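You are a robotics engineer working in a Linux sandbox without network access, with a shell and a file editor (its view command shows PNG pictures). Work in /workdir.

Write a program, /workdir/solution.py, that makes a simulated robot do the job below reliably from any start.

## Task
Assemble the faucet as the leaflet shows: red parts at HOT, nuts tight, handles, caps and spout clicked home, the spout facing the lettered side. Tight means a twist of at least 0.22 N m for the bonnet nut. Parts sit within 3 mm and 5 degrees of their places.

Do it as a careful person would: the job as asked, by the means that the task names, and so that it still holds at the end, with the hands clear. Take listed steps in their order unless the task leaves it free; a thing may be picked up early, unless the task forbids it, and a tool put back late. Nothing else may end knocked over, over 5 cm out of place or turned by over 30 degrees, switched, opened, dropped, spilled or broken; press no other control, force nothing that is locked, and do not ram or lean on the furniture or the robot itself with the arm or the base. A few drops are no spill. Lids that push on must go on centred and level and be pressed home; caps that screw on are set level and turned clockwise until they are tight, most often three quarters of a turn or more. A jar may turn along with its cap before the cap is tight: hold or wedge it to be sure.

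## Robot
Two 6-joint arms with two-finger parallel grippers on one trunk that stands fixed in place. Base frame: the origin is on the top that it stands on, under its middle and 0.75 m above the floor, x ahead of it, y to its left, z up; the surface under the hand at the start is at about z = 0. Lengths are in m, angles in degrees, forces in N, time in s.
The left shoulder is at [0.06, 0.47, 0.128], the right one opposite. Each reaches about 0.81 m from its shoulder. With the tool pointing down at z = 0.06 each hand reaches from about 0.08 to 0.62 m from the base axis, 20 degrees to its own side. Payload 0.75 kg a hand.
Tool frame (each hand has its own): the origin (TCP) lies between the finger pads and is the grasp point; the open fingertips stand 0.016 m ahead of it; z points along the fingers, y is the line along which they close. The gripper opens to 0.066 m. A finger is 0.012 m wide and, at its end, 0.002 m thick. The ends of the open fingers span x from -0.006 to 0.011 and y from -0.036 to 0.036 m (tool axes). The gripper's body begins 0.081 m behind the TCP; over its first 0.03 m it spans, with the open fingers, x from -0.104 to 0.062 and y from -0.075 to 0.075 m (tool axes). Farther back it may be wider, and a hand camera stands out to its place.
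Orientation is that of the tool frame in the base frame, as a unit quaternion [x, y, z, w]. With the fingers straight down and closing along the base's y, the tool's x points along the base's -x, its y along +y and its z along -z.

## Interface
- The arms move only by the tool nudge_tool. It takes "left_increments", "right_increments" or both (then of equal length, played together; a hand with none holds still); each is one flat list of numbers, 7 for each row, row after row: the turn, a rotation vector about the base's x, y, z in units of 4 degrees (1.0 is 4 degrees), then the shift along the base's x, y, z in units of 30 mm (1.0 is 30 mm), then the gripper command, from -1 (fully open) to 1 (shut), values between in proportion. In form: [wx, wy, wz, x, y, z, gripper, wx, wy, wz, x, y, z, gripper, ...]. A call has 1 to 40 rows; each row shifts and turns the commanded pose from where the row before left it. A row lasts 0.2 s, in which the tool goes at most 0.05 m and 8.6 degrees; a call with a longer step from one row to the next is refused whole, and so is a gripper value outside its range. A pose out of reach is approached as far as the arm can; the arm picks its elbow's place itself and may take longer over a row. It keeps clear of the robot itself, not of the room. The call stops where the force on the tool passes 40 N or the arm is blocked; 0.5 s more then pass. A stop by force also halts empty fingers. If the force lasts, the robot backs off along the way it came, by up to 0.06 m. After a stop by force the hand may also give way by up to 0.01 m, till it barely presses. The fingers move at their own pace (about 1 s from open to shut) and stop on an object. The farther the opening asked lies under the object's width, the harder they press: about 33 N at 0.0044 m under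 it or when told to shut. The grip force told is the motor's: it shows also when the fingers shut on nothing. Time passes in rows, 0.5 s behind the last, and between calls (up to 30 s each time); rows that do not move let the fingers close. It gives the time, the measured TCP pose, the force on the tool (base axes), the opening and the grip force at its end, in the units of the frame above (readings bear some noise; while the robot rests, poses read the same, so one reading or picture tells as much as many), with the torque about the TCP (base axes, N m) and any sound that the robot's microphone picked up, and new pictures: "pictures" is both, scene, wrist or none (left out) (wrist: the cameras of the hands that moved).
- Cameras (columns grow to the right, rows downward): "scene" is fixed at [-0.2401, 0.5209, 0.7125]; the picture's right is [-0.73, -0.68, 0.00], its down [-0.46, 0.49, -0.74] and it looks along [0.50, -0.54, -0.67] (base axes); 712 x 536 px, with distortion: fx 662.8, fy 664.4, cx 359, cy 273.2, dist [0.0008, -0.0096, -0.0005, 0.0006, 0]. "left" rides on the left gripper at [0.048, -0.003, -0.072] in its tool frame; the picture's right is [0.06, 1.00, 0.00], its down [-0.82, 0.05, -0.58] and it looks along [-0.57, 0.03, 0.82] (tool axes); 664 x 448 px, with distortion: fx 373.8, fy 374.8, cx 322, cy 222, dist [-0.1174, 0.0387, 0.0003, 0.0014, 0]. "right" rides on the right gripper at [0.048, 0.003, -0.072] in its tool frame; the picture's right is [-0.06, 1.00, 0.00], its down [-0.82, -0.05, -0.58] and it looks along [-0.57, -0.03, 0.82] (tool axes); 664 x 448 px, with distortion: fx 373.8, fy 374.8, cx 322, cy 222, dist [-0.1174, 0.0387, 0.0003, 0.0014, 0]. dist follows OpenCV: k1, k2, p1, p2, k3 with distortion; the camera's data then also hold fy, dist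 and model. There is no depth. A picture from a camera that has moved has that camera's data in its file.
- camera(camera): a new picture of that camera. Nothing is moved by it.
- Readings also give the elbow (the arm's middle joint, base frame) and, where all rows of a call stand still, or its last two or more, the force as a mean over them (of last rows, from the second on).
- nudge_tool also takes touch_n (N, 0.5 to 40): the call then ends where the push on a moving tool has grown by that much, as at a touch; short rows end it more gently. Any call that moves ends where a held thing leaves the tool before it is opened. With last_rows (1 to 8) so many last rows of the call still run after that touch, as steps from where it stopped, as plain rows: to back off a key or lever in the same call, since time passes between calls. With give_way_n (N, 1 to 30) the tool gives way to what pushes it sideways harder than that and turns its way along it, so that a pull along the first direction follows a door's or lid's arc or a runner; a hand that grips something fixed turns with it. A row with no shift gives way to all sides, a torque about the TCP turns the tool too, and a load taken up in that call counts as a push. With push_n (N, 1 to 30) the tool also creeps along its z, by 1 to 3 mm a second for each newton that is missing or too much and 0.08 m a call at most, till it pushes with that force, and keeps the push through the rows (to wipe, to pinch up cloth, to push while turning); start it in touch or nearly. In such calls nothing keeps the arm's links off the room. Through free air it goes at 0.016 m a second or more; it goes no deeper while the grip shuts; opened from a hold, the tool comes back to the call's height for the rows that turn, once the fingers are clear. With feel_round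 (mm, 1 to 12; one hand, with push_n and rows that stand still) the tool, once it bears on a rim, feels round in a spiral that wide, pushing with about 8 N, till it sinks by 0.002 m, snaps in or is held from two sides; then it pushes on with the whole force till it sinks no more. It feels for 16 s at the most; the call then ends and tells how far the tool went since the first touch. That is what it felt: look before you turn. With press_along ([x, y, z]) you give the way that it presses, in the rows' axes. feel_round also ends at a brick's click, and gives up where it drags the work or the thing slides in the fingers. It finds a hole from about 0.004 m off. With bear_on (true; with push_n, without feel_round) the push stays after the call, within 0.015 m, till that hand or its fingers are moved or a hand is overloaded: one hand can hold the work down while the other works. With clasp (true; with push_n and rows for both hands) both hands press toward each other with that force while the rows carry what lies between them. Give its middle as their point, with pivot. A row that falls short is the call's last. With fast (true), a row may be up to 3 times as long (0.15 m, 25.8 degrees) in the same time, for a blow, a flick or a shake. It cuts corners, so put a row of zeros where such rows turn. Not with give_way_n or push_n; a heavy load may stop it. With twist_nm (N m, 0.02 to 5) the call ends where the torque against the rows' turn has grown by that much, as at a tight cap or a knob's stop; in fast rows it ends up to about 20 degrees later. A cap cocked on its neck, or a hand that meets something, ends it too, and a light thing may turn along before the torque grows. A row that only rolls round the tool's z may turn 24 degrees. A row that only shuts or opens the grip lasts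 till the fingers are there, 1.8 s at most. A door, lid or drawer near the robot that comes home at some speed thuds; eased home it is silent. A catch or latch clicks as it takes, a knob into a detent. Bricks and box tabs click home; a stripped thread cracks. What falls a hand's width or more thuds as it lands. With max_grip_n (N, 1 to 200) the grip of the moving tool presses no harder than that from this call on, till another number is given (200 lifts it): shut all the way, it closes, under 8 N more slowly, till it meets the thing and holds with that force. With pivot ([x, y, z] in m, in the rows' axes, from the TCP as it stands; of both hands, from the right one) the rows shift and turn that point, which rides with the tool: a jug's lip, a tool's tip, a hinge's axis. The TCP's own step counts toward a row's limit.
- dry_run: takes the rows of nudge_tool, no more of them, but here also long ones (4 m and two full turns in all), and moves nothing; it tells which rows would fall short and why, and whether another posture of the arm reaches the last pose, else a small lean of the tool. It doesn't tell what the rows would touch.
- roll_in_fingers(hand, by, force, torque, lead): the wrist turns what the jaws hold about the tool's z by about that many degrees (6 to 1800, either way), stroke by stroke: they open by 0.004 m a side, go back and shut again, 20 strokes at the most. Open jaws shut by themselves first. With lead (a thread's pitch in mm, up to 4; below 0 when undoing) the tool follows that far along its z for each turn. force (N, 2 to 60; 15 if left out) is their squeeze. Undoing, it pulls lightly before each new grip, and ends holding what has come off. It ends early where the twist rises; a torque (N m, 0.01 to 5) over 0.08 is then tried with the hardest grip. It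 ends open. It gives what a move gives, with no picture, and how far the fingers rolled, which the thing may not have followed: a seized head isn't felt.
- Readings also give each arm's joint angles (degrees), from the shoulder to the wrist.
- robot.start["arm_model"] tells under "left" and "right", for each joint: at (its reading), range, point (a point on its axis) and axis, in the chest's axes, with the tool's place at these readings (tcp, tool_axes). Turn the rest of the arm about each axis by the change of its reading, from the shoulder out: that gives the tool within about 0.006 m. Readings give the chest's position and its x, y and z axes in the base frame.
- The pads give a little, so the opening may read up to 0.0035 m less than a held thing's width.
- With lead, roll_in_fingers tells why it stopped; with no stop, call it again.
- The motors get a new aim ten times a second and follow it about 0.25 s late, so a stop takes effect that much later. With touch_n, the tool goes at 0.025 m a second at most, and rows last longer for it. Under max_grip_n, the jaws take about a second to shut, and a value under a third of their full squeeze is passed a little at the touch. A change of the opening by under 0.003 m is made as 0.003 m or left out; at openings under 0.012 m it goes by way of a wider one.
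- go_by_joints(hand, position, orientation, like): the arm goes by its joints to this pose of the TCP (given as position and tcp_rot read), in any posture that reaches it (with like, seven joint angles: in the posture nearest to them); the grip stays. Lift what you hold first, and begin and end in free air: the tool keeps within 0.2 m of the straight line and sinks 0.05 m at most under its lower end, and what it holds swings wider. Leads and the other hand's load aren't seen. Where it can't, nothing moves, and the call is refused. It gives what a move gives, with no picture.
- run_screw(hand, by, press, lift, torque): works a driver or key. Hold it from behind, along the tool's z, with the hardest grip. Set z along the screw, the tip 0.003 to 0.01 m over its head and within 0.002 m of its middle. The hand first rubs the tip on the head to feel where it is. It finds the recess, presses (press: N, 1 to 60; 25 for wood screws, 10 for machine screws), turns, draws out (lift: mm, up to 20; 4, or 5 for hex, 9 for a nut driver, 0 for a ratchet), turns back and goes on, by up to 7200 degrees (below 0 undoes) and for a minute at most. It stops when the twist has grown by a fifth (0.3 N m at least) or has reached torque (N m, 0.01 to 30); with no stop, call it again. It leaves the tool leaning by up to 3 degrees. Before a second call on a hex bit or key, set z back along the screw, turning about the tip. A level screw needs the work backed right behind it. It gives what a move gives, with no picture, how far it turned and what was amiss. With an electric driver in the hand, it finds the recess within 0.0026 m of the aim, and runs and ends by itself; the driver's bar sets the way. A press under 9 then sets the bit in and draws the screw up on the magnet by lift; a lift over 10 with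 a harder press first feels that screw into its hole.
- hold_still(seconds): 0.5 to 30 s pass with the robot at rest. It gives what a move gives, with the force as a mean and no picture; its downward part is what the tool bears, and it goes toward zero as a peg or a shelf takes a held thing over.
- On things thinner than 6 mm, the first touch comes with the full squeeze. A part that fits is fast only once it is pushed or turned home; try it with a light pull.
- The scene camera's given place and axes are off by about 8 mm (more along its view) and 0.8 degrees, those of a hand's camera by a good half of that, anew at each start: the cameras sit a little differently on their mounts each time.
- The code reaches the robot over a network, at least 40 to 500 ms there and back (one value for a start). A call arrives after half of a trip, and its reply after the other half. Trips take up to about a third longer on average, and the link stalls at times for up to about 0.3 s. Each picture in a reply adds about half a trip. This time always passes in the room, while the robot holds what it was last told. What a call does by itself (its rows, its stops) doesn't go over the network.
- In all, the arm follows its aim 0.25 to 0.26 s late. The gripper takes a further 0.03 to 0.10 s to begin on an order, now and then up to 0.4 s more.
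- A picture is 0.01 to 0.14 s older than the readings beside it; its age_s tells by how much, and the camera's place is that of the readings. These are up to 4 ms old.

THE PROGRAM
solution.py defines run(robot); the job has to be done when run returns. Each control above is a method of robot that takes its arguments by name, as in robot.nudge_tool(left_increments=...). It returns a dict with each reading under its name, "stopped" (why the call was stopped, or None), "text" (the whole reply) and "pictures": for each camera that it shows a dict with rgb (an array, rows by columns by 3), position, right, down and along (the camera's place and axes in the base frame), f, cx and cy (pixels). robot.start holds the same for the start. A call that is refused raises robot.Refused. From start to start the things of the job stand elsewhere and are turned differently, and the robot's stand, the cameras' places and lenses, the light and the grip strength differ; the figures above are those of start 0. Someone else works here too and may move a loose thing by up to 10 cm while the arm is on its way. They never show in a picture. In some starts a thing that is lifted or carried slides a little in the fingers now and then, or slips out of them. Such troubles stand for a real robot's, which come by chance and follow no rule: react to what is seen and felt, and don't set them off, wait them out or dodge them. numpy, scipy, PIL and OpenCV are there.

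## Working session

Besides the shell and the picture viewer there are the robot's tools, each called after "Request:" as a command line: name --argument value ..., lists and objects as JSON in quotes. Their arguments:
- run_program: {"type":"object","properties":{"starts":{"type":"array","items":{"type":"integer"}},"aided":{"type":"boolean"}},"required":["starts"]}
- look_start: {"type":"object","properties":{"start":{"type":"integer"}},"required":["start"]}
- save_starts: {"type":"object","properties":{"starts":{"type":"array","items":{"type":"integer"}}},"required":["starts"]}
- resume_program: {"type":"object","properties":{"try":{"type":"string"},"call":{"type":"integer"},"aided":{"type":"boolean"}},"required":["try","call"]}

Start 0 reads:
t: 0.0
left_position: [0.286, 0.2096, 0.2944]
left_tcp_rot: [-0.001, 1.0, 0.004, -0.004]
left_contact_force: [1.2, 0.4, 0.0]
left_ft_torque: [-0.02, 0.03, -0.02]
left_grip_width: 0.066
left_grip_force: 0.0
left_joint angles: [49.0, -1.0, 0.0, 78.5, 0.0, 103.2, 49.0]
left_elbow: [0.0949, 0.4289, 0.4288]
right_position: [0.3347, -0.1167, 0.2617]
right_tcp_rot: [-0.002, 1.0, -0.004, -0.004]
right_contact_force: [0.2, 0.5, 0.2]
right_ft_torque: [0.01, 0.01, 0.0]
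right_grip_width: 0.066
right_grip_force: 0.1
right_joint angles: [52.1, 20.0, 0.0, 56.1, 0.0, 104.6, 51.9]
right_elbow: [0.1572, -0.345, 0.3901]
chest position: [-0.0001, 0.0001, 0.128]
chest axes: [[1.0, 0.0004, 0.0], [-0.0004, 1.0, 0.0], [0.0, 0.0, 1.0]]
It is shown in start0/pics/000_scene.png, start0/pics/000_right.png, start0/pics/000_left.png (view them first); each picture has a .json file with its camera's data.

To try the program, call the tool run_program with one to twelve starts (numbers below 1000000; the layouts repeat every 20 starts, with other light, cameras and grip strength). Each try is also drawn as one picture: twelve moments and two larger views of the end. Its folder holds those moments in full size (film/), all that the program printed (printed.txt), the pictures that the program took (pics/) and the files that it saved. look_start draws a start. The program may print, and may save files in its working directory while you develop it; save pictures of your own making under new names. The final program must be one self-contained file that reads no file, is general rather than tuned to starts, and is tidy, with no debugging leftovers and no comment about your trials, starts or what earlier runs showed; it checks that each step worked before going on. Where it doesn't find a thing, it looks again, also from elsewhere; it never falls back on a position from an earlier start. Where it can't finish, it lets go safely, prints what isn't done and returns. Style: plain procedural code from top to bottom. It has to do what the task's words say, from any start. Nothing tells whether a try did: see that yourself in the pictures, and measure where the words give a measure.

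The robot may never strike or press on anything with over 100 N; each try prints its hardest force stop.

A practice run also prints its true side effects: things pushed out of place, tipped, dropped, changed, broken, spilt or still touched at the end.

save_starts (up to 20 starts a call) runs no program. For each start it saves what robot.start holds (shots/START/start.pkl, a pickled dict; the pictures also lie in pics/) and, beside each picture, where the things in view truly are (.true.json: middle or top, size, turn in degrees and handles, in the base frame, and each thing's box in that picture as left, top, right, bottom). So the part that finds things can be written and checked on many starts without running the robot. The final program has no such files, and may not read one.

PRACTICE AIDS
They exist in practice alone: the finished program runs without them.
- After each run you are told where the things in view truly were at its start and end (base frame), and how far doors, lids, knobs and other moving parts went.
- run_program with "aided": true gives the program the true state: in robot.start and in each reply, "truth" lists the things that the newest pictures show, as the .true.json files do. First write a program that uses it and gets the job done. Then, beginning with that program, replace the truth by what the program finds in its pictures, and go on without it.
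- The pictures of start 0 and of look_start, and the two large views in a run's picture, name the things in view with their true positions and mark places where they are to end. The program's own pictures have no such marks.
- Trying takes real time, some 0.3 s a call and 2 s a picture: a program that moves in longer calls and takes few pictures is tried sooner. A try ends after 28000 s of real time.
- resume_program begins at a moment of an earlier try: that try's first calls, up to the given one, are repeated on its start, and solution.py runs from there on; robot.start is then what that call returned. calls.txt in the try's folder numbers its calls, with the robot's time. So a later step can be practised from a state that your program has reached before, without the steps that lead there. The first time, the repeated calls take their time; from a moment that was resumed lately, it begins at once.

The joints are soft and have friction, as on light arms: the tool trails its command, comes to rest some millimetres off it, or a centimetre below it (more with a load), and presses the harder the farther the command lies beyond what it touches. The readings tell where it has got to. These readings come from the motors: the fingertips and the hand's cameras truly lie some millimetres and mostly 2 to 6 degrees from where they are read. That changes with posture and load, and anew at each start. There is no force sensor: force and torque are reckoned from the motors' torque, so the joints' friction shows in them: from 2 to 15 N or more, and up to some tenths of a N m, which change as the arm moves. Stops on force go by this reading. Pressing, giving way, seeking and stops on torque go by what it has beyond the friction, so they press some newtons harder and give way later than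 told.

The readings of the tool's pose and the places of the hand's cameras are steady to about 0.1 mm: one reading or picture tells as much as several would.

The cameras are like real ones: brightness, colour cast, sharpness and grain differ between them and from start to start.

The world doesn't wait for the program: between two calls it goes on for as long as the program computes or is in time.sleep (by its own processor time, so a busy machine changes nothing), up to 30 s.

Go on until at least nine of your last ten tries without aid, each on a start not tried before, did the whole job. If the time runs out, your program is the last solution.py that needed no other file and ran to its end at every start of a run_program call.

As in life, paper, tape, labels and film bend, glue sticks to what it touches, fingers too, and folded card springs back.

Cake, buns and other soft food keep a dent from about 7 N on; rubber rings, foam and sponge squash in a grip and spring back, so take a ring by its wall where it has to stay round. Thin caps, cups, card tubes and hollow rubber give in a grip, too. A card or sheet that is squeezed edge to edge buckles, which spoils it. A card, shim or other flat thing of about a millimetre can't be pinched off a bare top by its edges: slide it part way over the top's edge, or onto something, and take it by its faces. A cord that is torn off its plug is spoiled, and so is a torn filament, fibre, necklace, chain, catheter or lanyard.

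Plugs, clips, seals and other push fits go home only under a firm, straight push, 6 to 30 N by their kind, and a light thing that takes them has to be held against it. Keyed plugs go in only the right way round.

```bash
cd /workdir; ls -laR . | head -50; cat start0/pics/*.json; nproc; free -g; python3 -V; pip list 2>/dev/null
```

```text
.:
total 16
drwxr-xr-x  4 agent agent 4096 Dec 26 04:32 .
drwxr-xr-x 22 root  root  4096 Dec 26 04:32 ..
drwxr-xr-x  2 agent agent 4096 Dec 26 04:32 pics
drwxr-xr-x  3 agent agent 4096 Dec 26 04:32 start0

./pics:
total 8
drwxr-xr-x 2 agent agent 4096 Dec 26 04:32 .
drwxr-xr-x 4 agent agent 4096 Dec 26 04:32 ..

./start0:
total 12
drwxr-xr-x 3 agent agent 4096 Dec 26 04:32 .
drwxr-xr-x 4 agent agent 4096 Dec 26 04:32 ..
drwxr-xr-x 2 agent agent 4096 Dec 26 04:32 pics

./start0/pics:
total 1440
drwxr-xr-x 2 agent agent   4096 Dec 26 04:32 .
drwxr-xr-x 3 agent agent   4096 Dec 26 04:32 ..
-rw-r--r-- 1 agent agent    275 Jan  1  1970 000_left.json
-rw-r--r-- 1 agent agent 347942 Jan  1  1970 000_left.png
-rw-r--r-- 1 agent agent    279 Jan  1  1970 000_right.json
-rw-r--r-- 1 agent agent 458433 Jan  1  1970 000_right.png
-rw-r--r-- 1 agent agent    278 Jan  1  1970 000_scene.json
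-rw-r--r-- 1 agent agent 643741 Jan  1  1970 000_scene.png
{"position": [0.2391, 0.2065, 0.3654], "right": [-0.0612, 0.9981, 0.0075], "down": [0.8205, 0.0461, 0.5698], "along": [0.5683, 0.041, -0.8217], "f": 373.8, "cx": 322.0, "cy": 222.0, "fy": 374.8, "dist": [-0.1174, 0.0387, 0.0003, 0.0014, 0], "model": "radial", "age_s": 0.045}{"position": [0.2875, -0.1134, 0.3338], "right": [0.0554, 0.9984, -0.0111], "down": [0.8207, -0.0392, 0.5701], "along": [0.5687, -0.0406, -0.8215], "f": 373.8, "cx": 322.0, "cy": 222.0, "fy": 374.8, "dist": [-0.1174, 0.0387, 0.0003, 0.0014, 0], "model": "radial", "age_s": 0.047}{"position": [-0.2401, 0.5209, 0.7125], "right": [-0.7313, -0.682, 0.0], "down": [-0.4601, 0.4933, -0.7382], "along": [0.5035, -0.5399, -0.6745], "f": 662.8, "cx": 359.0, "cy": 273.2, "fy": 664.4, "dist": [0.0008, -0.0096, -0.0005, 0.0006, 0], "model": "radial", "age_s": 0.082}2
               total        used        free      shared  buff/cache   available
Mem:               3           0           3           0           0           3
Swap:              0           0           0
Python 3.13.15
```

View /workdir/start0/pics/000_scene.png

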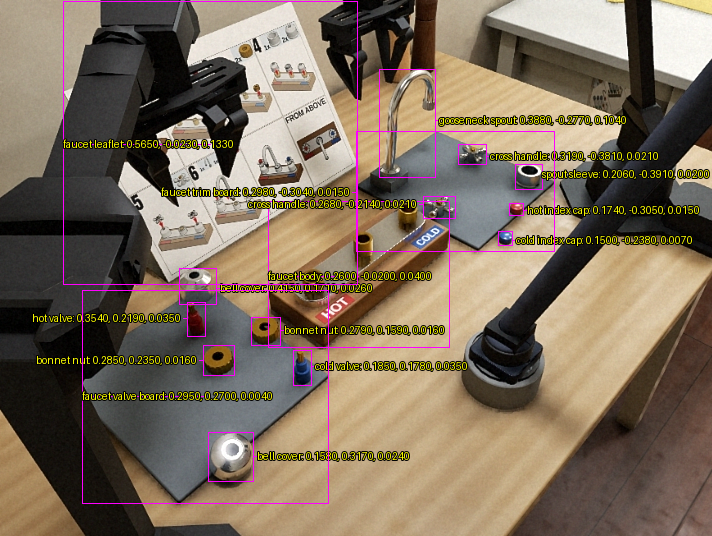

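View /workdir/start0/pics/000_right.png

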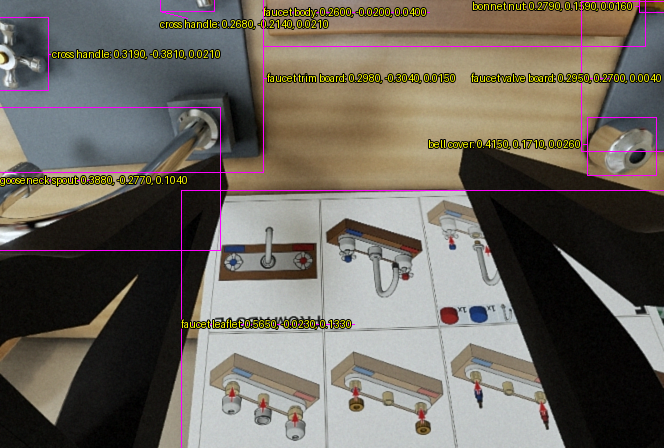

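View /workdir/start0/pics/000_left.png

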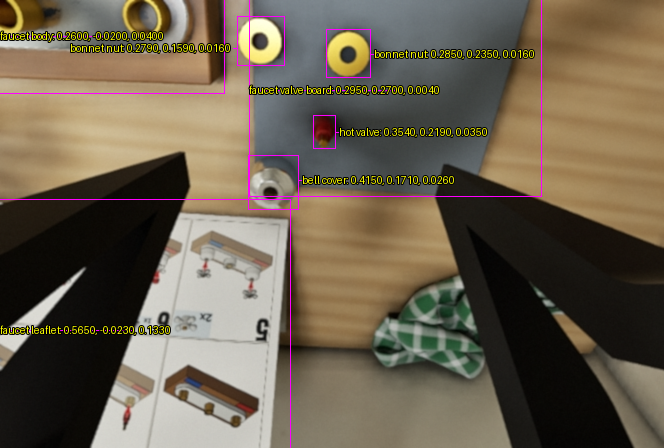

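Request:
save_starts --starts '[0,1,2,3,4,5,6,7,8,9,10,11,12,13,14,15,16,17,18,19]'

```text
shots/0: start.pkl, pics/000_scene.true.json, pics/000_right.true.json, pics/000_left.true.json
shots/1: start.pkl, pics/000_scene.true.json, pics/000_right.true.json, pics/000_left.true.json
shots/2: start.pkl, pics/000_scene.true.json, pics/000_right.true.json, pics/000_left.true.json
shots/3: start.pkl, pics/000_scene.true.json, pics/000_right.true.json, pics/000_left.true.json
shots/4: start.pkl, pics/000_scene.true.json, pics/000_right.true.json, pics/000_left.true.json
shots/5: start.pkl, pics/000_scene.true.json, pics/000_right.true.json, pics/000_left.true.json
shots/6: start.pkl, pics/000_scene.true.json, pics/000_right.true.json, pics/000_left.true.json
shots/7: start.pkl, pics/000_scene.true.json, pics/000_right.true.json, pics/000_left.true.json
shots/8: start.pkl, pics/000_scene.true.json, pics/000_right.true.json, pics/000_left.true.json
shots/9: start.pkl, pics/000_scene.true.json, pics/000_right.true.json, pics/000_left.true.json
shots/10: start.pkl, pics/000_scene.true.json, pics/000_right.true.json, pics/000_left.true.json
shots/11: start.pkl, pics/000_scene.true.json, pics/000_right.true.json, pics/000_left.true.json
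shots/12: start.pkl, pics/000_scene.true.json, pics/000_right.true.json, pics/000_left.true.json
shots/13: start.pkl, pics/000_scene.true.json, pics/000_right.true.json, pics/000_left.true.json
shots/14: start.pkl, pics/000_scene.true.json, pics/000_right.true.json, pics/000_left.true.json
shots/15: start.pkl, pics/000_scene.true.json, pics/000_right.true.json, pics/000_left.true.json
shots/16: start.pkl, pics/000_scene.true.json, pics/000_right.true.json, pics/000_left.true.json
shots/17: start.pkl, pics/000_scene.true.json, pics/000_right.true.json, pics/000_left.true.json
shots/18: start.pkl, pics/000_scene.true.json, pics/000_right.true.json, pics/000_left.true.json
shots/19: start.pkl, pics/000_scene.true.json, pics/000_right.true.json, pics/000_left.true.json
```

```bash
cd /workdir; ls -la shots/0 shots/0/pics; cat shots/0/pics/000_scene.true.json; echo; python3 -c "
import pickle
s=pickle.load(open('shots/0/start.pkl','rb'))
for k,v in s.items():
    if k=='pictures':
        for c,p in v.items():
            print(c,{a:(b.shape if a=='rgb' else b) for a,b in p.items()})
    else: print(k,':',v)
"
```

```text
shots/0:
total 2880
drwxr-xr-x  3 agent agent    4096 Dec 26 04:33 .
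drwxr-xr-x 22 agent agent    4096 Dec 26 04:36 ..
drwxr-xr-x  2 agent agent    4096 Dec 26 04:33 pics
-rw-r--r--  1 agent agent 2934740 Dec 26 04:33 start.pkl

shots/0/pics:
total 1468
drwxr-xr-x 2 agent agent   4096 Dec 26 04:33 .
drwxr-xr-x 3 agent agent   4096 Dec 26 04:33 ..
-rw-r--r-- 1 agent agent    275 Jan  1  1970 000_left.json
-rw-r--r-- 1 agent agent 349981 Jan  1  1970 000_left.png
-rw-r--r-- 1 agent agent   2527 Jan  1  1970 000_left.true.json
-rw-r--r-- 1 agent agent    279 Jan  1  1970 000_right.json
-rw-r--r-- 1 agent agent 466440 Jan  1  1970 000_right.png
-rw-r--r-- 1 agent agent   2581 Jan  1  1970 000_right.true.json
-rw-r--r-- 1 agent agent    278 Jan  1  1970 000_scene.json
-rw-r--r-- 1 agent agent 649817 Jan  1  1970 000_scene.png
-rw-r--r-- 1 agent agent   2788 Jan  1  1970 000_scene.true.json
{"time_s": 0.0, "things": [{"name": "faucet body", "centre": [0.26, -0.02, 0.04], "size": [0.28, 0.11, 0.08], "yaw": -90.0, "tilt": 0, "foot_top_z": [0.0, 0.08], "box": [268, 201, 449, 347]}, {"name": "hot valve", "centre": [0.354, 0.219, 0.035], "size": [0.02, 0.02, 0.054], "yaw": -68.0, "tilt": 0, "foot_top_z": [0.008, 0.062], "box": [187, 302, 205, 336]}, {"name": "bell cover", "centre": [0.415, 0.171, 0.026], "size": [0.049, 0.049, 0.035], "yaw": -165.0, "tilt": 0, "foot_top_z": [0.008, 0.043], "box": [179, 268, 216, 304]}, {"name": "cold valve", "centre": [0.185, 0.178, 0.035], "size": [0.02, 0.02, 0.054], "yaw": 103.0, "tilt": 0, "foot_top_z": [0.008, 0.062], "box": [293, 350, 311, 385]}, {"name": "bell cover", "centre": [0.158, 0.317, 0.024], "size": [0.049, 0.049, 0.035], "yaw": -9.0, "tilt": 18, "foot_top_z": [-0.001, 0.049], "box": [208, 432, 253, 481]}, {"name": "spout sleeve", "centre": [0.206, -0.391, 0.02], "size": [0.042, 0.042, 0.024], "yaw":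 -83.0, "tilt": 0, "foot_top_z": [0.008, 0.032], "box": [515, 164, 542, 189]}, {"name": "bonnet nut", "centre": [0.279, 0.159, 0.016], "size": [0.038, 0.038, 0.016], "yaw": 32.0, "tilt": 0, "foot_top_z": [0.008, 0.024], "box": [251, 317, 280, 345]}, {"name": "cross handle", "centre": [0.268, -0.214, 0.021], "size": [0.056, 0.056, 0.026], "yaw": 102.0, "tilt": 0, "foot_top_z": [0.008, 0.035], "box": [423, 196, 455, 218]}, {"name": "hot index cap", "centre": [0.174, -0.305, 0.015], "size": [0.021, 0.021, 0.014], "yaw": -168.0, "tilt": 0, "foot_top_z": [0.008, 0.022], "box": [509, 203, 523, 215]}, {"name": "bonnet nut", "centre": [0.285, 0.235, 0.016], "size": [0.038, 0.038, 0.016], "yaw": -23.0, "tilt": 0, "foot_top_z": [0.008, 0.024], "box": [203, 345, 234, 375]}, {"name": "cross handle", "centre": [0.319, -0.381, 0.021], "size": [0.056, 0.056, 0.026], "yaw": -112.0, "tilt": 0, "foot_top_z": [0.008, 0.035], "box": [458, 144, 486, 164]}, {"name": "cold index cap", "centre": [0.15, -0.238, 0.007], "size": [0.021, 0.021, 0.014], "yaw": 45.0, "tilt": 0, "foot_top_z": [0.0, 0.014], "box": [498, 231, 512, 245]}, {"name": "gooseneck spout", "centre": [0.388, -0.277, 0.104], "size": [0.036, 0.129, 0.19], "yaw": 1.0, "tilt": 3, "foot_top_z": [0.006, 0.202], "box": [379, 69, 435, 177]}, {"name": "faucet valve board", "centre": [0.295, 0.27, 0.004], "size": [0.24, 0.26, 0.008], "yaw": -90.0, "tilt": 0, "foot_top_z": [0.0, 0.008], "box": [82, 290, 328, 503]}, {"name": "faucet leaflet", "centre": [0.565, -0.023, 0.133], "size": [0.42, 0.193, 0.265], "yaw": -90.0, "tilt": 0, "foot_top_z": [0.0, 0.265], "box": [63, 1, 357, 284]}, {"name": "faucet trim board", "centre": [0.298, -0.304, 0.015], "size": [0.24, 0.26, 0.03], "yaw": -89.0, "tilt": 0, "foot_top_z": [0.0, 0.03], "box": [356, 131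, 554, 251]}]}
stopped : None
text : t: 0.0
left_position: [0.286, 0.2096, 0.2944]
left_tcp_rot: [-0.001, 1.0, 0.004, -0.004]
left_contact_force: [1.2, 0.4, 0.0]
left_ft_torque: [-0.02, 0.03, -0.02]
left_grip_width: 0.066
left_grip_force: 0.0
left_joint angles: [49.0, -1.0, 0.0, 78.5, 0.0, 103.2, 49.0]
left_elbow: [0.0949, 0.4289, 0.4288]
right_position: [0.3347, -0.1167, 0.2617]
right_tcp_rot: [-0.002, 1.0, -0.004, -0.004]
right_contact_force: [0.2, 0.5, 0.2]
right_ft_torque: [0.01, 0.01, 0.0]
right_grip_width: 0.066
right_grip_force: 0.1
right_joint angles: [52.1, 20.0, 0.0, 56.1, 0.0, 104.6, 51.9]
right_elbow: [0.1572, -0.345, 0.3901]
chest position: [-0.0001, 0.0001, 0.128]
chest axes: [[1.0, 0.0004, 0.0], [-0.0004, 1.0, 0.0], [0.0, 0.0, 1.0]]
t : 0.0
left_position : [0.286, 0.2096, 0.2944]
left_tcp_rot : [-0.001, 1.0, 0.004, -0.004]
left_contact_force : [1.2, 0.4, 0.0]
left_ft_torque : [-0.02, 0.03, -0.02]
left_grip_width : 0.066
left_grip_force : 0.0
left_joint angles : [49.0, -1.0, 0.0, 78.5, 0.0, 103.2, 49.0]
left_elbow : [0.0949, 0.4289, 0.4288]
right_position : [0.3347, -0.1167, 0.2617]
right_tcp_rot : [-0.002, 1.0, -0.004, -0.004]
right_contact_force : [0.2, 0.5, 0.2]
right_ft_torque : [0.01, 0.01, 0.0]
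right_grip_width : 0.066
right_grip_force : 0.1
right_joint angles : [52.1, 20.0, 0.0, 56.1, 0.0, 104.6, 51.9]
right_elbow : [0.1572, -0.345, 0.3901]
chest position : [-0.0001, 0.0001, 0.128]
chest axes : [[1.0, 0.0004, 0.0], [-0.0004, 1.0, 0.0], [0.0, 0.0, 1.0]]
scene {'position': array([-0.2401,  0.5209,  0.7125]), 'right': array([-0.7313, -0.682 ,  0.    ]), 'down': array([-0.4601,  0.4933, -0.7382]), 'along': array([ 0.5035, -0.5399, -0.6745]), 'f': 662.8, 'cx': 359.0, 'cy': 273.2, 'fy': 664.4, 'dist': array([ 0.0008, -0.0096, -0.0005,  0.0006,  0.    ]), 'model': 'radial', 'age_s': 0.082, 'rgb': (536, 712, 3)}
right {'position': array([ 0.2875, -0.1134,  0.3338]), 'right': array([ 0.0554,  0.9984, -0.0111]), 'down': array([ 0.8207, -0.0392,  0.5701]), 'along': array([ 0.5687, -0.0406, -0.8215]), 'f': 373.8, 'cx': 322.0, 'cy': 222.0, 'fy': 374.8, 'dist': array([-0.1174,  0.0387,  0.0003,  0.0014,  0.    ]), 'model': 'radial', 'age_s': 0.047, 'rgb': (448, 664, 3)}
left {'position': array([0.2391, 0.2065, 0.3654]), 'right': array([-0.0612,  0.9981,  0.0075]), 'down': array([0.8205, 0.0461, 0.5698]), 'along': array([ 0.5683,  0.041 , -0.8217]), 'f': 373.8, 'cx': 322.0, 'cy': 222.0, 'fy': 374.8, 'dist': array([-0.1174,  0.0387,  0.0003,  0.0014,  0.    ]), 'model': 'radial', 'age_s': 0.045, 'rgb': (448, 664, 3)}
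arm_model : {'left': {'at': [49.05, -0.98, 0.0, 78.45, 0.02, 103.17, 49.04], 'range': [[-175.0, 175.0], [-104.0, 70.0], [0.0, 0.0], [2.0, 178.0], [-175.0, 175.0], [-105.0, 126.0], [-175.0, 175.0]], 'point': [[0.06, 0.47, -0.048], [0.06, 0.47, 0.0], [0.06, 0.47, 0.0], [0.0956, 0.4289, 0.301], [0.2236, 0.2815, 0.3444], [0.2876, 0.2077, 0.3661], [0.2868, 0.2086, 0.2614]], 'axis': [[0.0, 0.0, -1.0], [0.7552, 0.6554, 0.0], [0.0, 0.0, 0.0], [0.7552, 0.6554, 0.0], [-0.6398, 0.7373, -0.217], [0.7553, 0.6554, -0.0004], [0.0076, -0.0082, 0.9999]], 'slides': [False, False, False, False, False, False, False], 'tcp': [0.2862, 0.2094, 0.1664], 'tool_axes': [[-1.0, -0.0005, 0.0068], [-0.0005, 1.0, 0.0082], [-0.0068, 0.0082, -0.9999]]}, 'right': {'at': [52.14, 19.99, 0.0, 56.14, 0.0, 104.57, 51.89], 'range': [[-175.0, 175.0], [-104.0, 70.0], [0.0, 0.0], [2.0, 178.0], [-175.0, 175.0], [-105.0, 126.0], [-175.0, 175.0]], 'point': [[0.06, -0.47, -0.048], [0.06, -0.47, 0.0], [0.06, -0.47, 0.0], [0.1573, -0.3449, 0.2616], [0.2764, -0.1916, 0.3096], [0.336, -0.1149, 0.3336], [0.3353, -0.1159, 0.2288]], 'axis': [[0.0, 0.0, 1.0], [-0.7895, 0.6138, 0.0], [0.0, 0.0, 0.0], [-0.7895, 0.6138, 0.0], [0.5958, 0.7665, 0.2398], [-0.7895, 0.6138, 0.0], [-0.0074, -0.0095, -0.9999]], 'slides': [False, False, False, False, False, False, False], 'tcp': [0.3346, -0.1168, 0.1338], 'tool_axes': [[-1.0, -0.0036, 0.0066], [-0.0036, 0.9999, -0.0095], [-0.0066, -0.0095, -0.9999]]}}
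```

```bash
cd /workdir; mkdir -p tmp; cat > tools_mosaic.py <<'E'
import sys, cv2, numpy as np
def mosaic(files, cols, out, scale=1.0, labels=None):
    ims=[cv2.imread(f) if isinstance(f,str) else f for f in files]
    ims=[cv2.resize(i,None,fx=scale,fy=scale,interpolation=cv2.INTER_AREA if scale<1 else cv2.INTER_CUBIC) for i in ims]
    h=max(i.shape[0] for i in ims); w=max(i.shape[1] for i in ims)
    rows=(len(ims)+cols-1)//cols
    M=np.zeros((rows*h,cols*w,3),np.uint8)
    for k,i in enumerate(ims):
        i=i.copy()
        if labels: cv2.putText(i,str(labels[k]),(4,16),cv2.FONT_HERSHEY_SIMPLEX,0.5,(0,255,255),1)
        M[(k//cols)*h:(k//cols)*h+i.shape[0],(k%cols)*w:(k%cols)*w+i.shape[1]]=i
    cv2.imwrite(out,M)
E
python3 -c "
from tools_mosaic import *
for b in range(0,20,6):
    r=list(range(b,min(20,b+6)))
    mosaic([f'shots/{i}/pics/000_scene.png' for i in r],3,f'tmp/sc{b}.png',0.9,r)
"
python3 - <<'E'
import json
for i in range(20):
    T={}
    for c in ['scene','left','right']:
        for t in json.load(open(f'/workdir/shots/{i}/pics/000_{c}.true.json'))['things']:
            T[(t['name'],tuple(t['centre']))]=t
    print('---',i)
    print('; '.join(f"{k[0].replace('faucet ','')} {t['centre']} y{t['yaw']:.0f}"+(f" T{t['tilt']}" if t['tilt'] else '') for k,t in sorted(T.items())))
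E
```

```text
--- 0
bell cover [0.158, 0.317, 0.024] y-9 T18; bell cover [0.415, 0.171, 0.026] y-165; bonnet nut [0.279, 0.159, 0.016] y32; bonnet nut [0.285, 0.235, 0.016] y-23; cold index cap [0.15, -0.238, 0.007] y45; cold valve [0.185, 0.178, 0.035] y103; cross handle [0.268, -0.214, 0.021] y102; cross handle [0.319, -0.381, 0.021] y-112; body [0.26, -0.02, 0.04] y-90; leaflet [0.565, -0.023, 0.133] y-90; trim board [0.298, -0.304, 0.015] y-89; valve board [0.295, 0.27, 0.004] y-90; gooseneck spout [0.388, -0.277, 0.104] y1 T3; hot index cap [0.174, -0.305, 0.015] y-168; hot valve [0.354, 0.219, 0.035] y-68; spout sleeve [0.206, -0.391, 0.02] y-83
--- 1
bell cover [0.269, 0.139, 0.026] y-177; bell cover [0.47, 0.236, 0.026] y-138; bonnet nut [0.321, 0.289, 0.016] y-7; bonnet nut [0.365, 0.204, 0.016] y-24; cold index cap [0.277, -0.278, 0.015] y-97; cold valve [0.422, 0.052, 0.01] y2 T90; cross handle [0.327, -0.44, 0.021] y83; cross handle [0.361, -0.294, 0.021] y-97; body [0.31, -0.07, 0.04] y-90; leaflet [0.621, -0.035, 0.133] y-91; trim board [0.352, -0.363, 0.015] y-97; valve board [0.345, 0.223, 0.004] y-90; gooseneck spout [0.444, -0.351, 0.104] y-7 T3; hot index cap [0.231, -0.378, 0.015] y-86; hot valve [0.453, 0.306, 0.035] y9; spout sleeve [0.223, -0.451, 0.02] y-1
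--- 2
bell cover [0.221, 0.191, 0.026] y-163; bell cover [0.256, 0.281, 0.026] y6; bonnet nut [0.329, 0.297, 0.016] y18; bonnet nut [0.355, 0.128, 0.016] y-19; cold index cap [0.237, -0.252, 0.015] y41; cold valve [0.362, 0.224, 0.035] y146; cross handle [0.351, -0.303, 0.021] y174; cross handle [0.362, -0.439, 0.021] y-45; body [0.31, -0.07, 0.04] y-90; leaflet [0.617, -0.045, 0.133] y-91; trim board [0.361, -0.352, 0.015] y-92; valve board [0.345, 0.228, 0.004] y-83; gooseneck spout [0.452, -0.332, 0.104] y-2 T3; hot index cap [0.277, -0.334, 0.015] y-92; hot valve [0.426, 0.242, 0.035] y-157; spout sleeve [0.221, -0.33, 0.017] y49 T16
--- 3
bell cover [0.284, 0.311, 0.026] y87; bell cover [0.433, 0.12, 0.026] y-78; bonnet nut [0.332, 0.235, 0.016] y-85; bonnet nut [0.346, 0.12, 0.016] y141; cold index cap [0.196, -0.246, 0.007] y-136 T180; cold valve [0.282, 0.113, 0.035] y105; cross handle [0.335, -0.302, 0.021] y116; cross handle [0.353, -0.408, 0.021] y2; body [0.31, -0.07, 0.04] y-90; leaflet [0.625, -0.048, 0.133] y-92; trim board [0.358, -0.358, 0.015] y-90; valve board [0.332, 0.23, 0.004] y-85; gooseneck spout [0.447, -0.333, 0.104] y0 T3; hot valve [0.503, 0.258, 0.01] y-85 T90; spout sleeve [0.299, -0.475, 0.02] y-70
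--- 4
bell cover [0.408, 0.22, 0.026] y-166; bell cover [0.43, 0.15, 0.026] y-90; bonnet nut [0.297, 0.32, 0.016] y-74; bonnet nut [0.312, 0.228, 0.016] y49; cold index cap [0.213, -0.326, 0.011] y-101 T30; cold valve [0.466, 0.209, 0.035] y-62; cross handle [0.311, -0.302, 0.021] y-12; cross handle [0.382, -0.387, 0.021] y79; body [0.324, -0.067, 0.04] y-84; leaflet [0.615, -0.07, 0.133] y-90; trim board [0.36, -0.387, 0.015] y-83; valve board [0.345, 0.22, 0.004] y-90; gooseneck spout [0.446, -0.352, 0.104] y7 T3; hot index cap [0.274, -0.382, 0.015] y-83; hot valve [0.365, 0.147, 0.035] y60; spout sleeve [0.219, -0.385, 0.018] y110 T17
--- 5
bell cover [0.412, 0.156, 0.026] y-178; bell cover [0.416, 0.291, 0.023] y-177 T15; bonnet nut [0.23, 0.256, 0.016] y49; bonnet nut [0.317, 0.199, 0.016] y-42; cold index cap [0.199, -0.359, 0.015] y-128; cold valve [0.371, 0.074, 0.035] y42; cross handle [0.28, -0.355, 0.021] y162; cross handle [0.296, -0.439, 0.021] y-91; body [0.275, -0.112, 0.04] y-96; leaflet [0.559, 0.004, 0.133] y-87; trim board [0.296, -0.414, 0.015] y-91; valve board [0.285, 0.188, 0.004] y-96; gooseneck spout [0.387, -0.391, 0.104] y-1 T3; hot index cap [0.199, -0.411, 0.015] y-5; hot valve [0.243, 0.173, 0.035] y-20; spout sleeve [0.225, -0.532, 0.02] y3
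--- 6
bell cover [0.245, 0.389, 0.026] y-49; bell cover [0.439, 0.446, 0.026] y-114; bonnet nut [0.309, 0.236, 0.016] y91; bonnet nut [0.333, 0.291, 0.016] y83; cold index cap [0.284, -0.206, 0.015] y131; cold valve [0.416, 0.331, 0.035] y-164; cross handle [0.352, -0.311, 0.021] y-93; cross handle [0.356, -0.216, 0.021] y-93; body [0.321, 0.036, 0.04] y-89; leaflet [0.601, 0.031, 0.133] y-90; trim board [0.353, -0.286, 0.015] y-93; valve board [0.344, 0.33, 0.004] y-88; gooseneck spout [0.444, -0.266, 0.104] y-3 T3; hot index cap [0.196, -0.225, 0.007] y-20 T180; hot valve [0.329, 0.414, 0.035] y99; spout sleeve [0.289, -0.39, 0.02] y112
--- 7
bell cover [0.339, 0.432, 0.026] y-82; bell cover [0.432, 0.217, 0.026] y-159; bonnet nut [0.352, 0.293, 0.016] y126; bonnet nut [0.354, 0.359, 0.016] y-113; cold index cap [0.209, -0.161, 0.015] y90; cold valve [0.406, 0.287, 0.035] y-41; cross handle [0.33, -0.19, 0.021] y77; cross handle [0.338, -0.292, 0.021] y-90; body [0.31, 0.03, 0.04] y-90; leaflet [0.616, 0.129, 0.133] y-92; trim board [0.338, -0.267, 0.015] y-90; valve board [0.333, 0.342, 0.004] y-104; gooseneck spout [0.428, -0.242, 0.104] y0 T3; hot index cap [0.269, -0.232, 0.015] y101; hot valve [0.254, 0.346, 0.035] y33; spout sleeve [0.205, -0.375, 0.018] y77 T19
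--- 8
bell cover [0.245, 0.177, 0.026] y87; bell cover [0.267, 0.263, 0.026] y41; bonnet nut [0.356, 0.201, 0.016] y25; bonnet nut [0.365, 0.129, 0.016] y107; cold index cap [0.232, -0.302, 0.012] y83 T37; cold valve [0.415, 0.298, 0.035] y-112; cross handle [0.299, -0.275, 0.021] y148; cross handle [0.365, -0.479, 0.021] y12; body [0.31, -0.07, 0.04] y-90; leaflet [0.614, -0.122, 0.133] y-90; trim board [0.365, -0.372, 0.015] y-93; valve board [0.345, 0.22, 0.004] y-90; gooseneck spout [0.456, -0.352, 0.104] y-3 T3; hot index cap [0.275, -0.389, 0.015] y95; hot valve [0.328, 0.277, 0.035] y-10; spout sleeve [0.23, -0.483, 0.017] y-177 T16
--- 9
bell cover [0.206, 0.276, 0.024] y98 T16; bell cover [0.455, 0.123, 0.026] y77; bonnet nut [0.304, 0.179, 0.016] y173; bonnet nut [0.358, 0.335, 0.016] y-144; cold index cap [0.19, -0.251, 0.007] y-168 T180; cold valve [0.392, 0.178, 0.035] y152; cross handle [0.297, -0.275, 0.021] y-42; cross handle [0.354, -0.443, 0.021] y155; body [0.31, -0.07, 0.04] y-90; leaflet [0.612, -0.103, 0.133] y-87; trim board [0.343, -0.365, 0.015] y-94; valve board [0.345, 0.22, 0.004] y-90; gooseneck spout [0.434, -0.347, 0.104] y-4 T3; hot index cap [0.259, -0.343, 0.015] y-94; hot valve [0.37, 0.246, 0.035] y-177; spout sleeve [0.272, -0.459, 0.02] y-45
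--- 10
bell cover [0.29, 0.121, 0.026] y-79; bell cover [0.394, 0.301, 0.026] y49; bonnet nut [0.29, 0.212, 0.016] y105; bonnet nut [0.355, 0.109, 0.016] y76; cold index cap [0.222, -0.281, 0.015] y28; cold valve [0.52, 0.193, 0.01] y94 T90; cross handle [0.348, -0.472, 0.021] y7; cross handle [0.373, -0.283, 0.021] y-5; body [0.31, -0.07, 0.04] y-90; leaflet [0.602, -0.161, 0.133] y-89; trim board [0.35, -0.356, 0.015] y-88; valve board [0.342, 0.208, 0.004] y-89; gooseneck spout [0.439, -0.328, 0.104] y2 T3; hot index cap [0.269, -0.379, 0.015] y-88; hot valve [0.389, 0.213, 0.035] y-128
--- 11
bell cover [0.239, 0.074, 0.026] y-145; bell cover [0.408, 0.073, 0.026] y83; bonnet nut [0.313, 0.105, 0.016] y-8; bonnet nut [0.342, 0.244, 0.016] y153; cold index cap [0.225, -0.335, 0.015] y135; cold valve [0.238, 0.243, 0.035] y144; cross handle [0.358, -0.483, 0.021] y-77; cross handle [0.366, -0.36, 0.021] y89; body [0.31, -0.12, 0.04] y-90; leaflet [0.614, -0.048, 0.133] y-91; trim board [0.345, -0.41, 0.015] y-90; valve board [0.338, 0.174, 0.004] y-87; gooseneck spout [0.435, -0.385, 0.104] y0 T3; hot index cap [0.3, -0.416, 0.015] y179; hot valve [0.338, 0.035, 0.028] y-156 T35; spout sleeve [0.205, -0.528, 0.017] y176 T14
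--- 12
bell cover [0.4, 0.325, 0.026] y-12; bell cover [0.415, 0.11, 0.026] y-123; bonnet nut [0.33, 0.112, 0.016] y27; bonnet nut [0.333, 0.275, 0.016] y115; cold index cap [0.241, -0.243, 0.015] y-26; cold valve [0.239, 0.276, 0.035] y-119; cross handle [0.33, -0.288, 0.021] y-89; cross handle [0.337, -0.405, 0.021] y12; body [0.31, -0.07, 0.04] y-90; leaflet [0.603, 0.004, 0.133] y-92; trim board [0.331, -0.358, 0.015] y-89; valve board [0.345, 0.22, 0.004] y-90; gooseneck spout [0.42, -0.332, 0.104] y1 T3; hot valve [0.435, 0.237, 0.035] y136
--- 13
bell cover [0.224, 0.258, 0.026] y78; bell cover [0.324, 0.328, 0.026] y-116; bonnet nut [0.312, 0.149, 0.016] y12; bonnet nut [0.385, 0.233, 0.016] y98; cold index cap [0.296, -0.268, 0.015] y-85; cold valve [0.417, 0.319, 0.035] y88; cross handle [0.367, -0.469, 0.021] y-180; cross handle [0.374, -0.347, 0.021] y-105; body [0.31, -0.07, 0.04] y-90; leaflet [0.607, 0.027, 0.133] y-92; trim board [0.354, -0.356, 0.015] y-91; valve board [0.346, 0.244, 0.004] y-92; gooseneck spout [0.444, -0.333, 0.104] y-1 T3; hot index cap [0.261, -0.418, 0.015] y85; hot valve [0.279, 0.273, 0.035] y178; spout sleeve [0.213, -0.325, 0.017] y-180 T16
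--- 14
bell cover [0.229, 0.248, 0.026] y177; bonnet nut [0.312, 0.169, 0.016] y-58; bonnet nut [0.343, 0.302, 0.016] y-48; cold index cap [0.281, -0.313, 0.015] y-137; cold valve [0.296, 0.085, 0.029] y-37 T38; cross handle [0.367, -0.299, 0.021] y3; cross handle [0.377, -0.411, 0.021] y2; body [0.31, -0.07, 0.04] y-90; leaflet [0.619, -0.059, 0.133] y-92; trim board [0.356, -0.368, 0.015] y-90; valve board [0.34, 0.224, 0.004] y-88; gooseneck spout [0.446, -0.344, 0.104] y0 T3; hot index cap [0.231, -0.36, 0.015] y-15; hot valve [0.243, 0.106, 0.035] y34; spout sleeve [0.368, -0.487, 0.02] y57
--- 15
bell cover [0.238, 0.271, 0.026] y-172; bell cover [0.436, 0.223, 0.023] y-56 T15; bonnet nut [0.346, 0.103, 0.016] y-18; bonnet nut [0.346, 0.188, 0.016] y150; cold valve [0.261, 0.033, 0.029] y-126 T33; cross handle [0.278, -0.426, 0.021] y-140; cross handle [0.306, -0.331, 0.021] y65; body [0.26, -0.12, 0.04] y-90; leaflet [0.582, -0.169, 0.133] y-90; trim board [0.301, -0.425, 0.015] y-93; valve board [0.295, 0.17, 0.004] y-90; gooseneck spout [0.392, -0.406, 0.104] y-3 T3; hot index cap [0.176, -0.396, 0.015] y168; hot valve [0.396, 0.111, 0.035] y-101; spout sleeve [0.252, -0.523, 0.02] y-81
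--- 16Traceback (most recent call last):
  File "<stdin>", line 8, in <module>
  File "<stdin>", line 8, in <genexpr>
KeyError: 'yaw'
```

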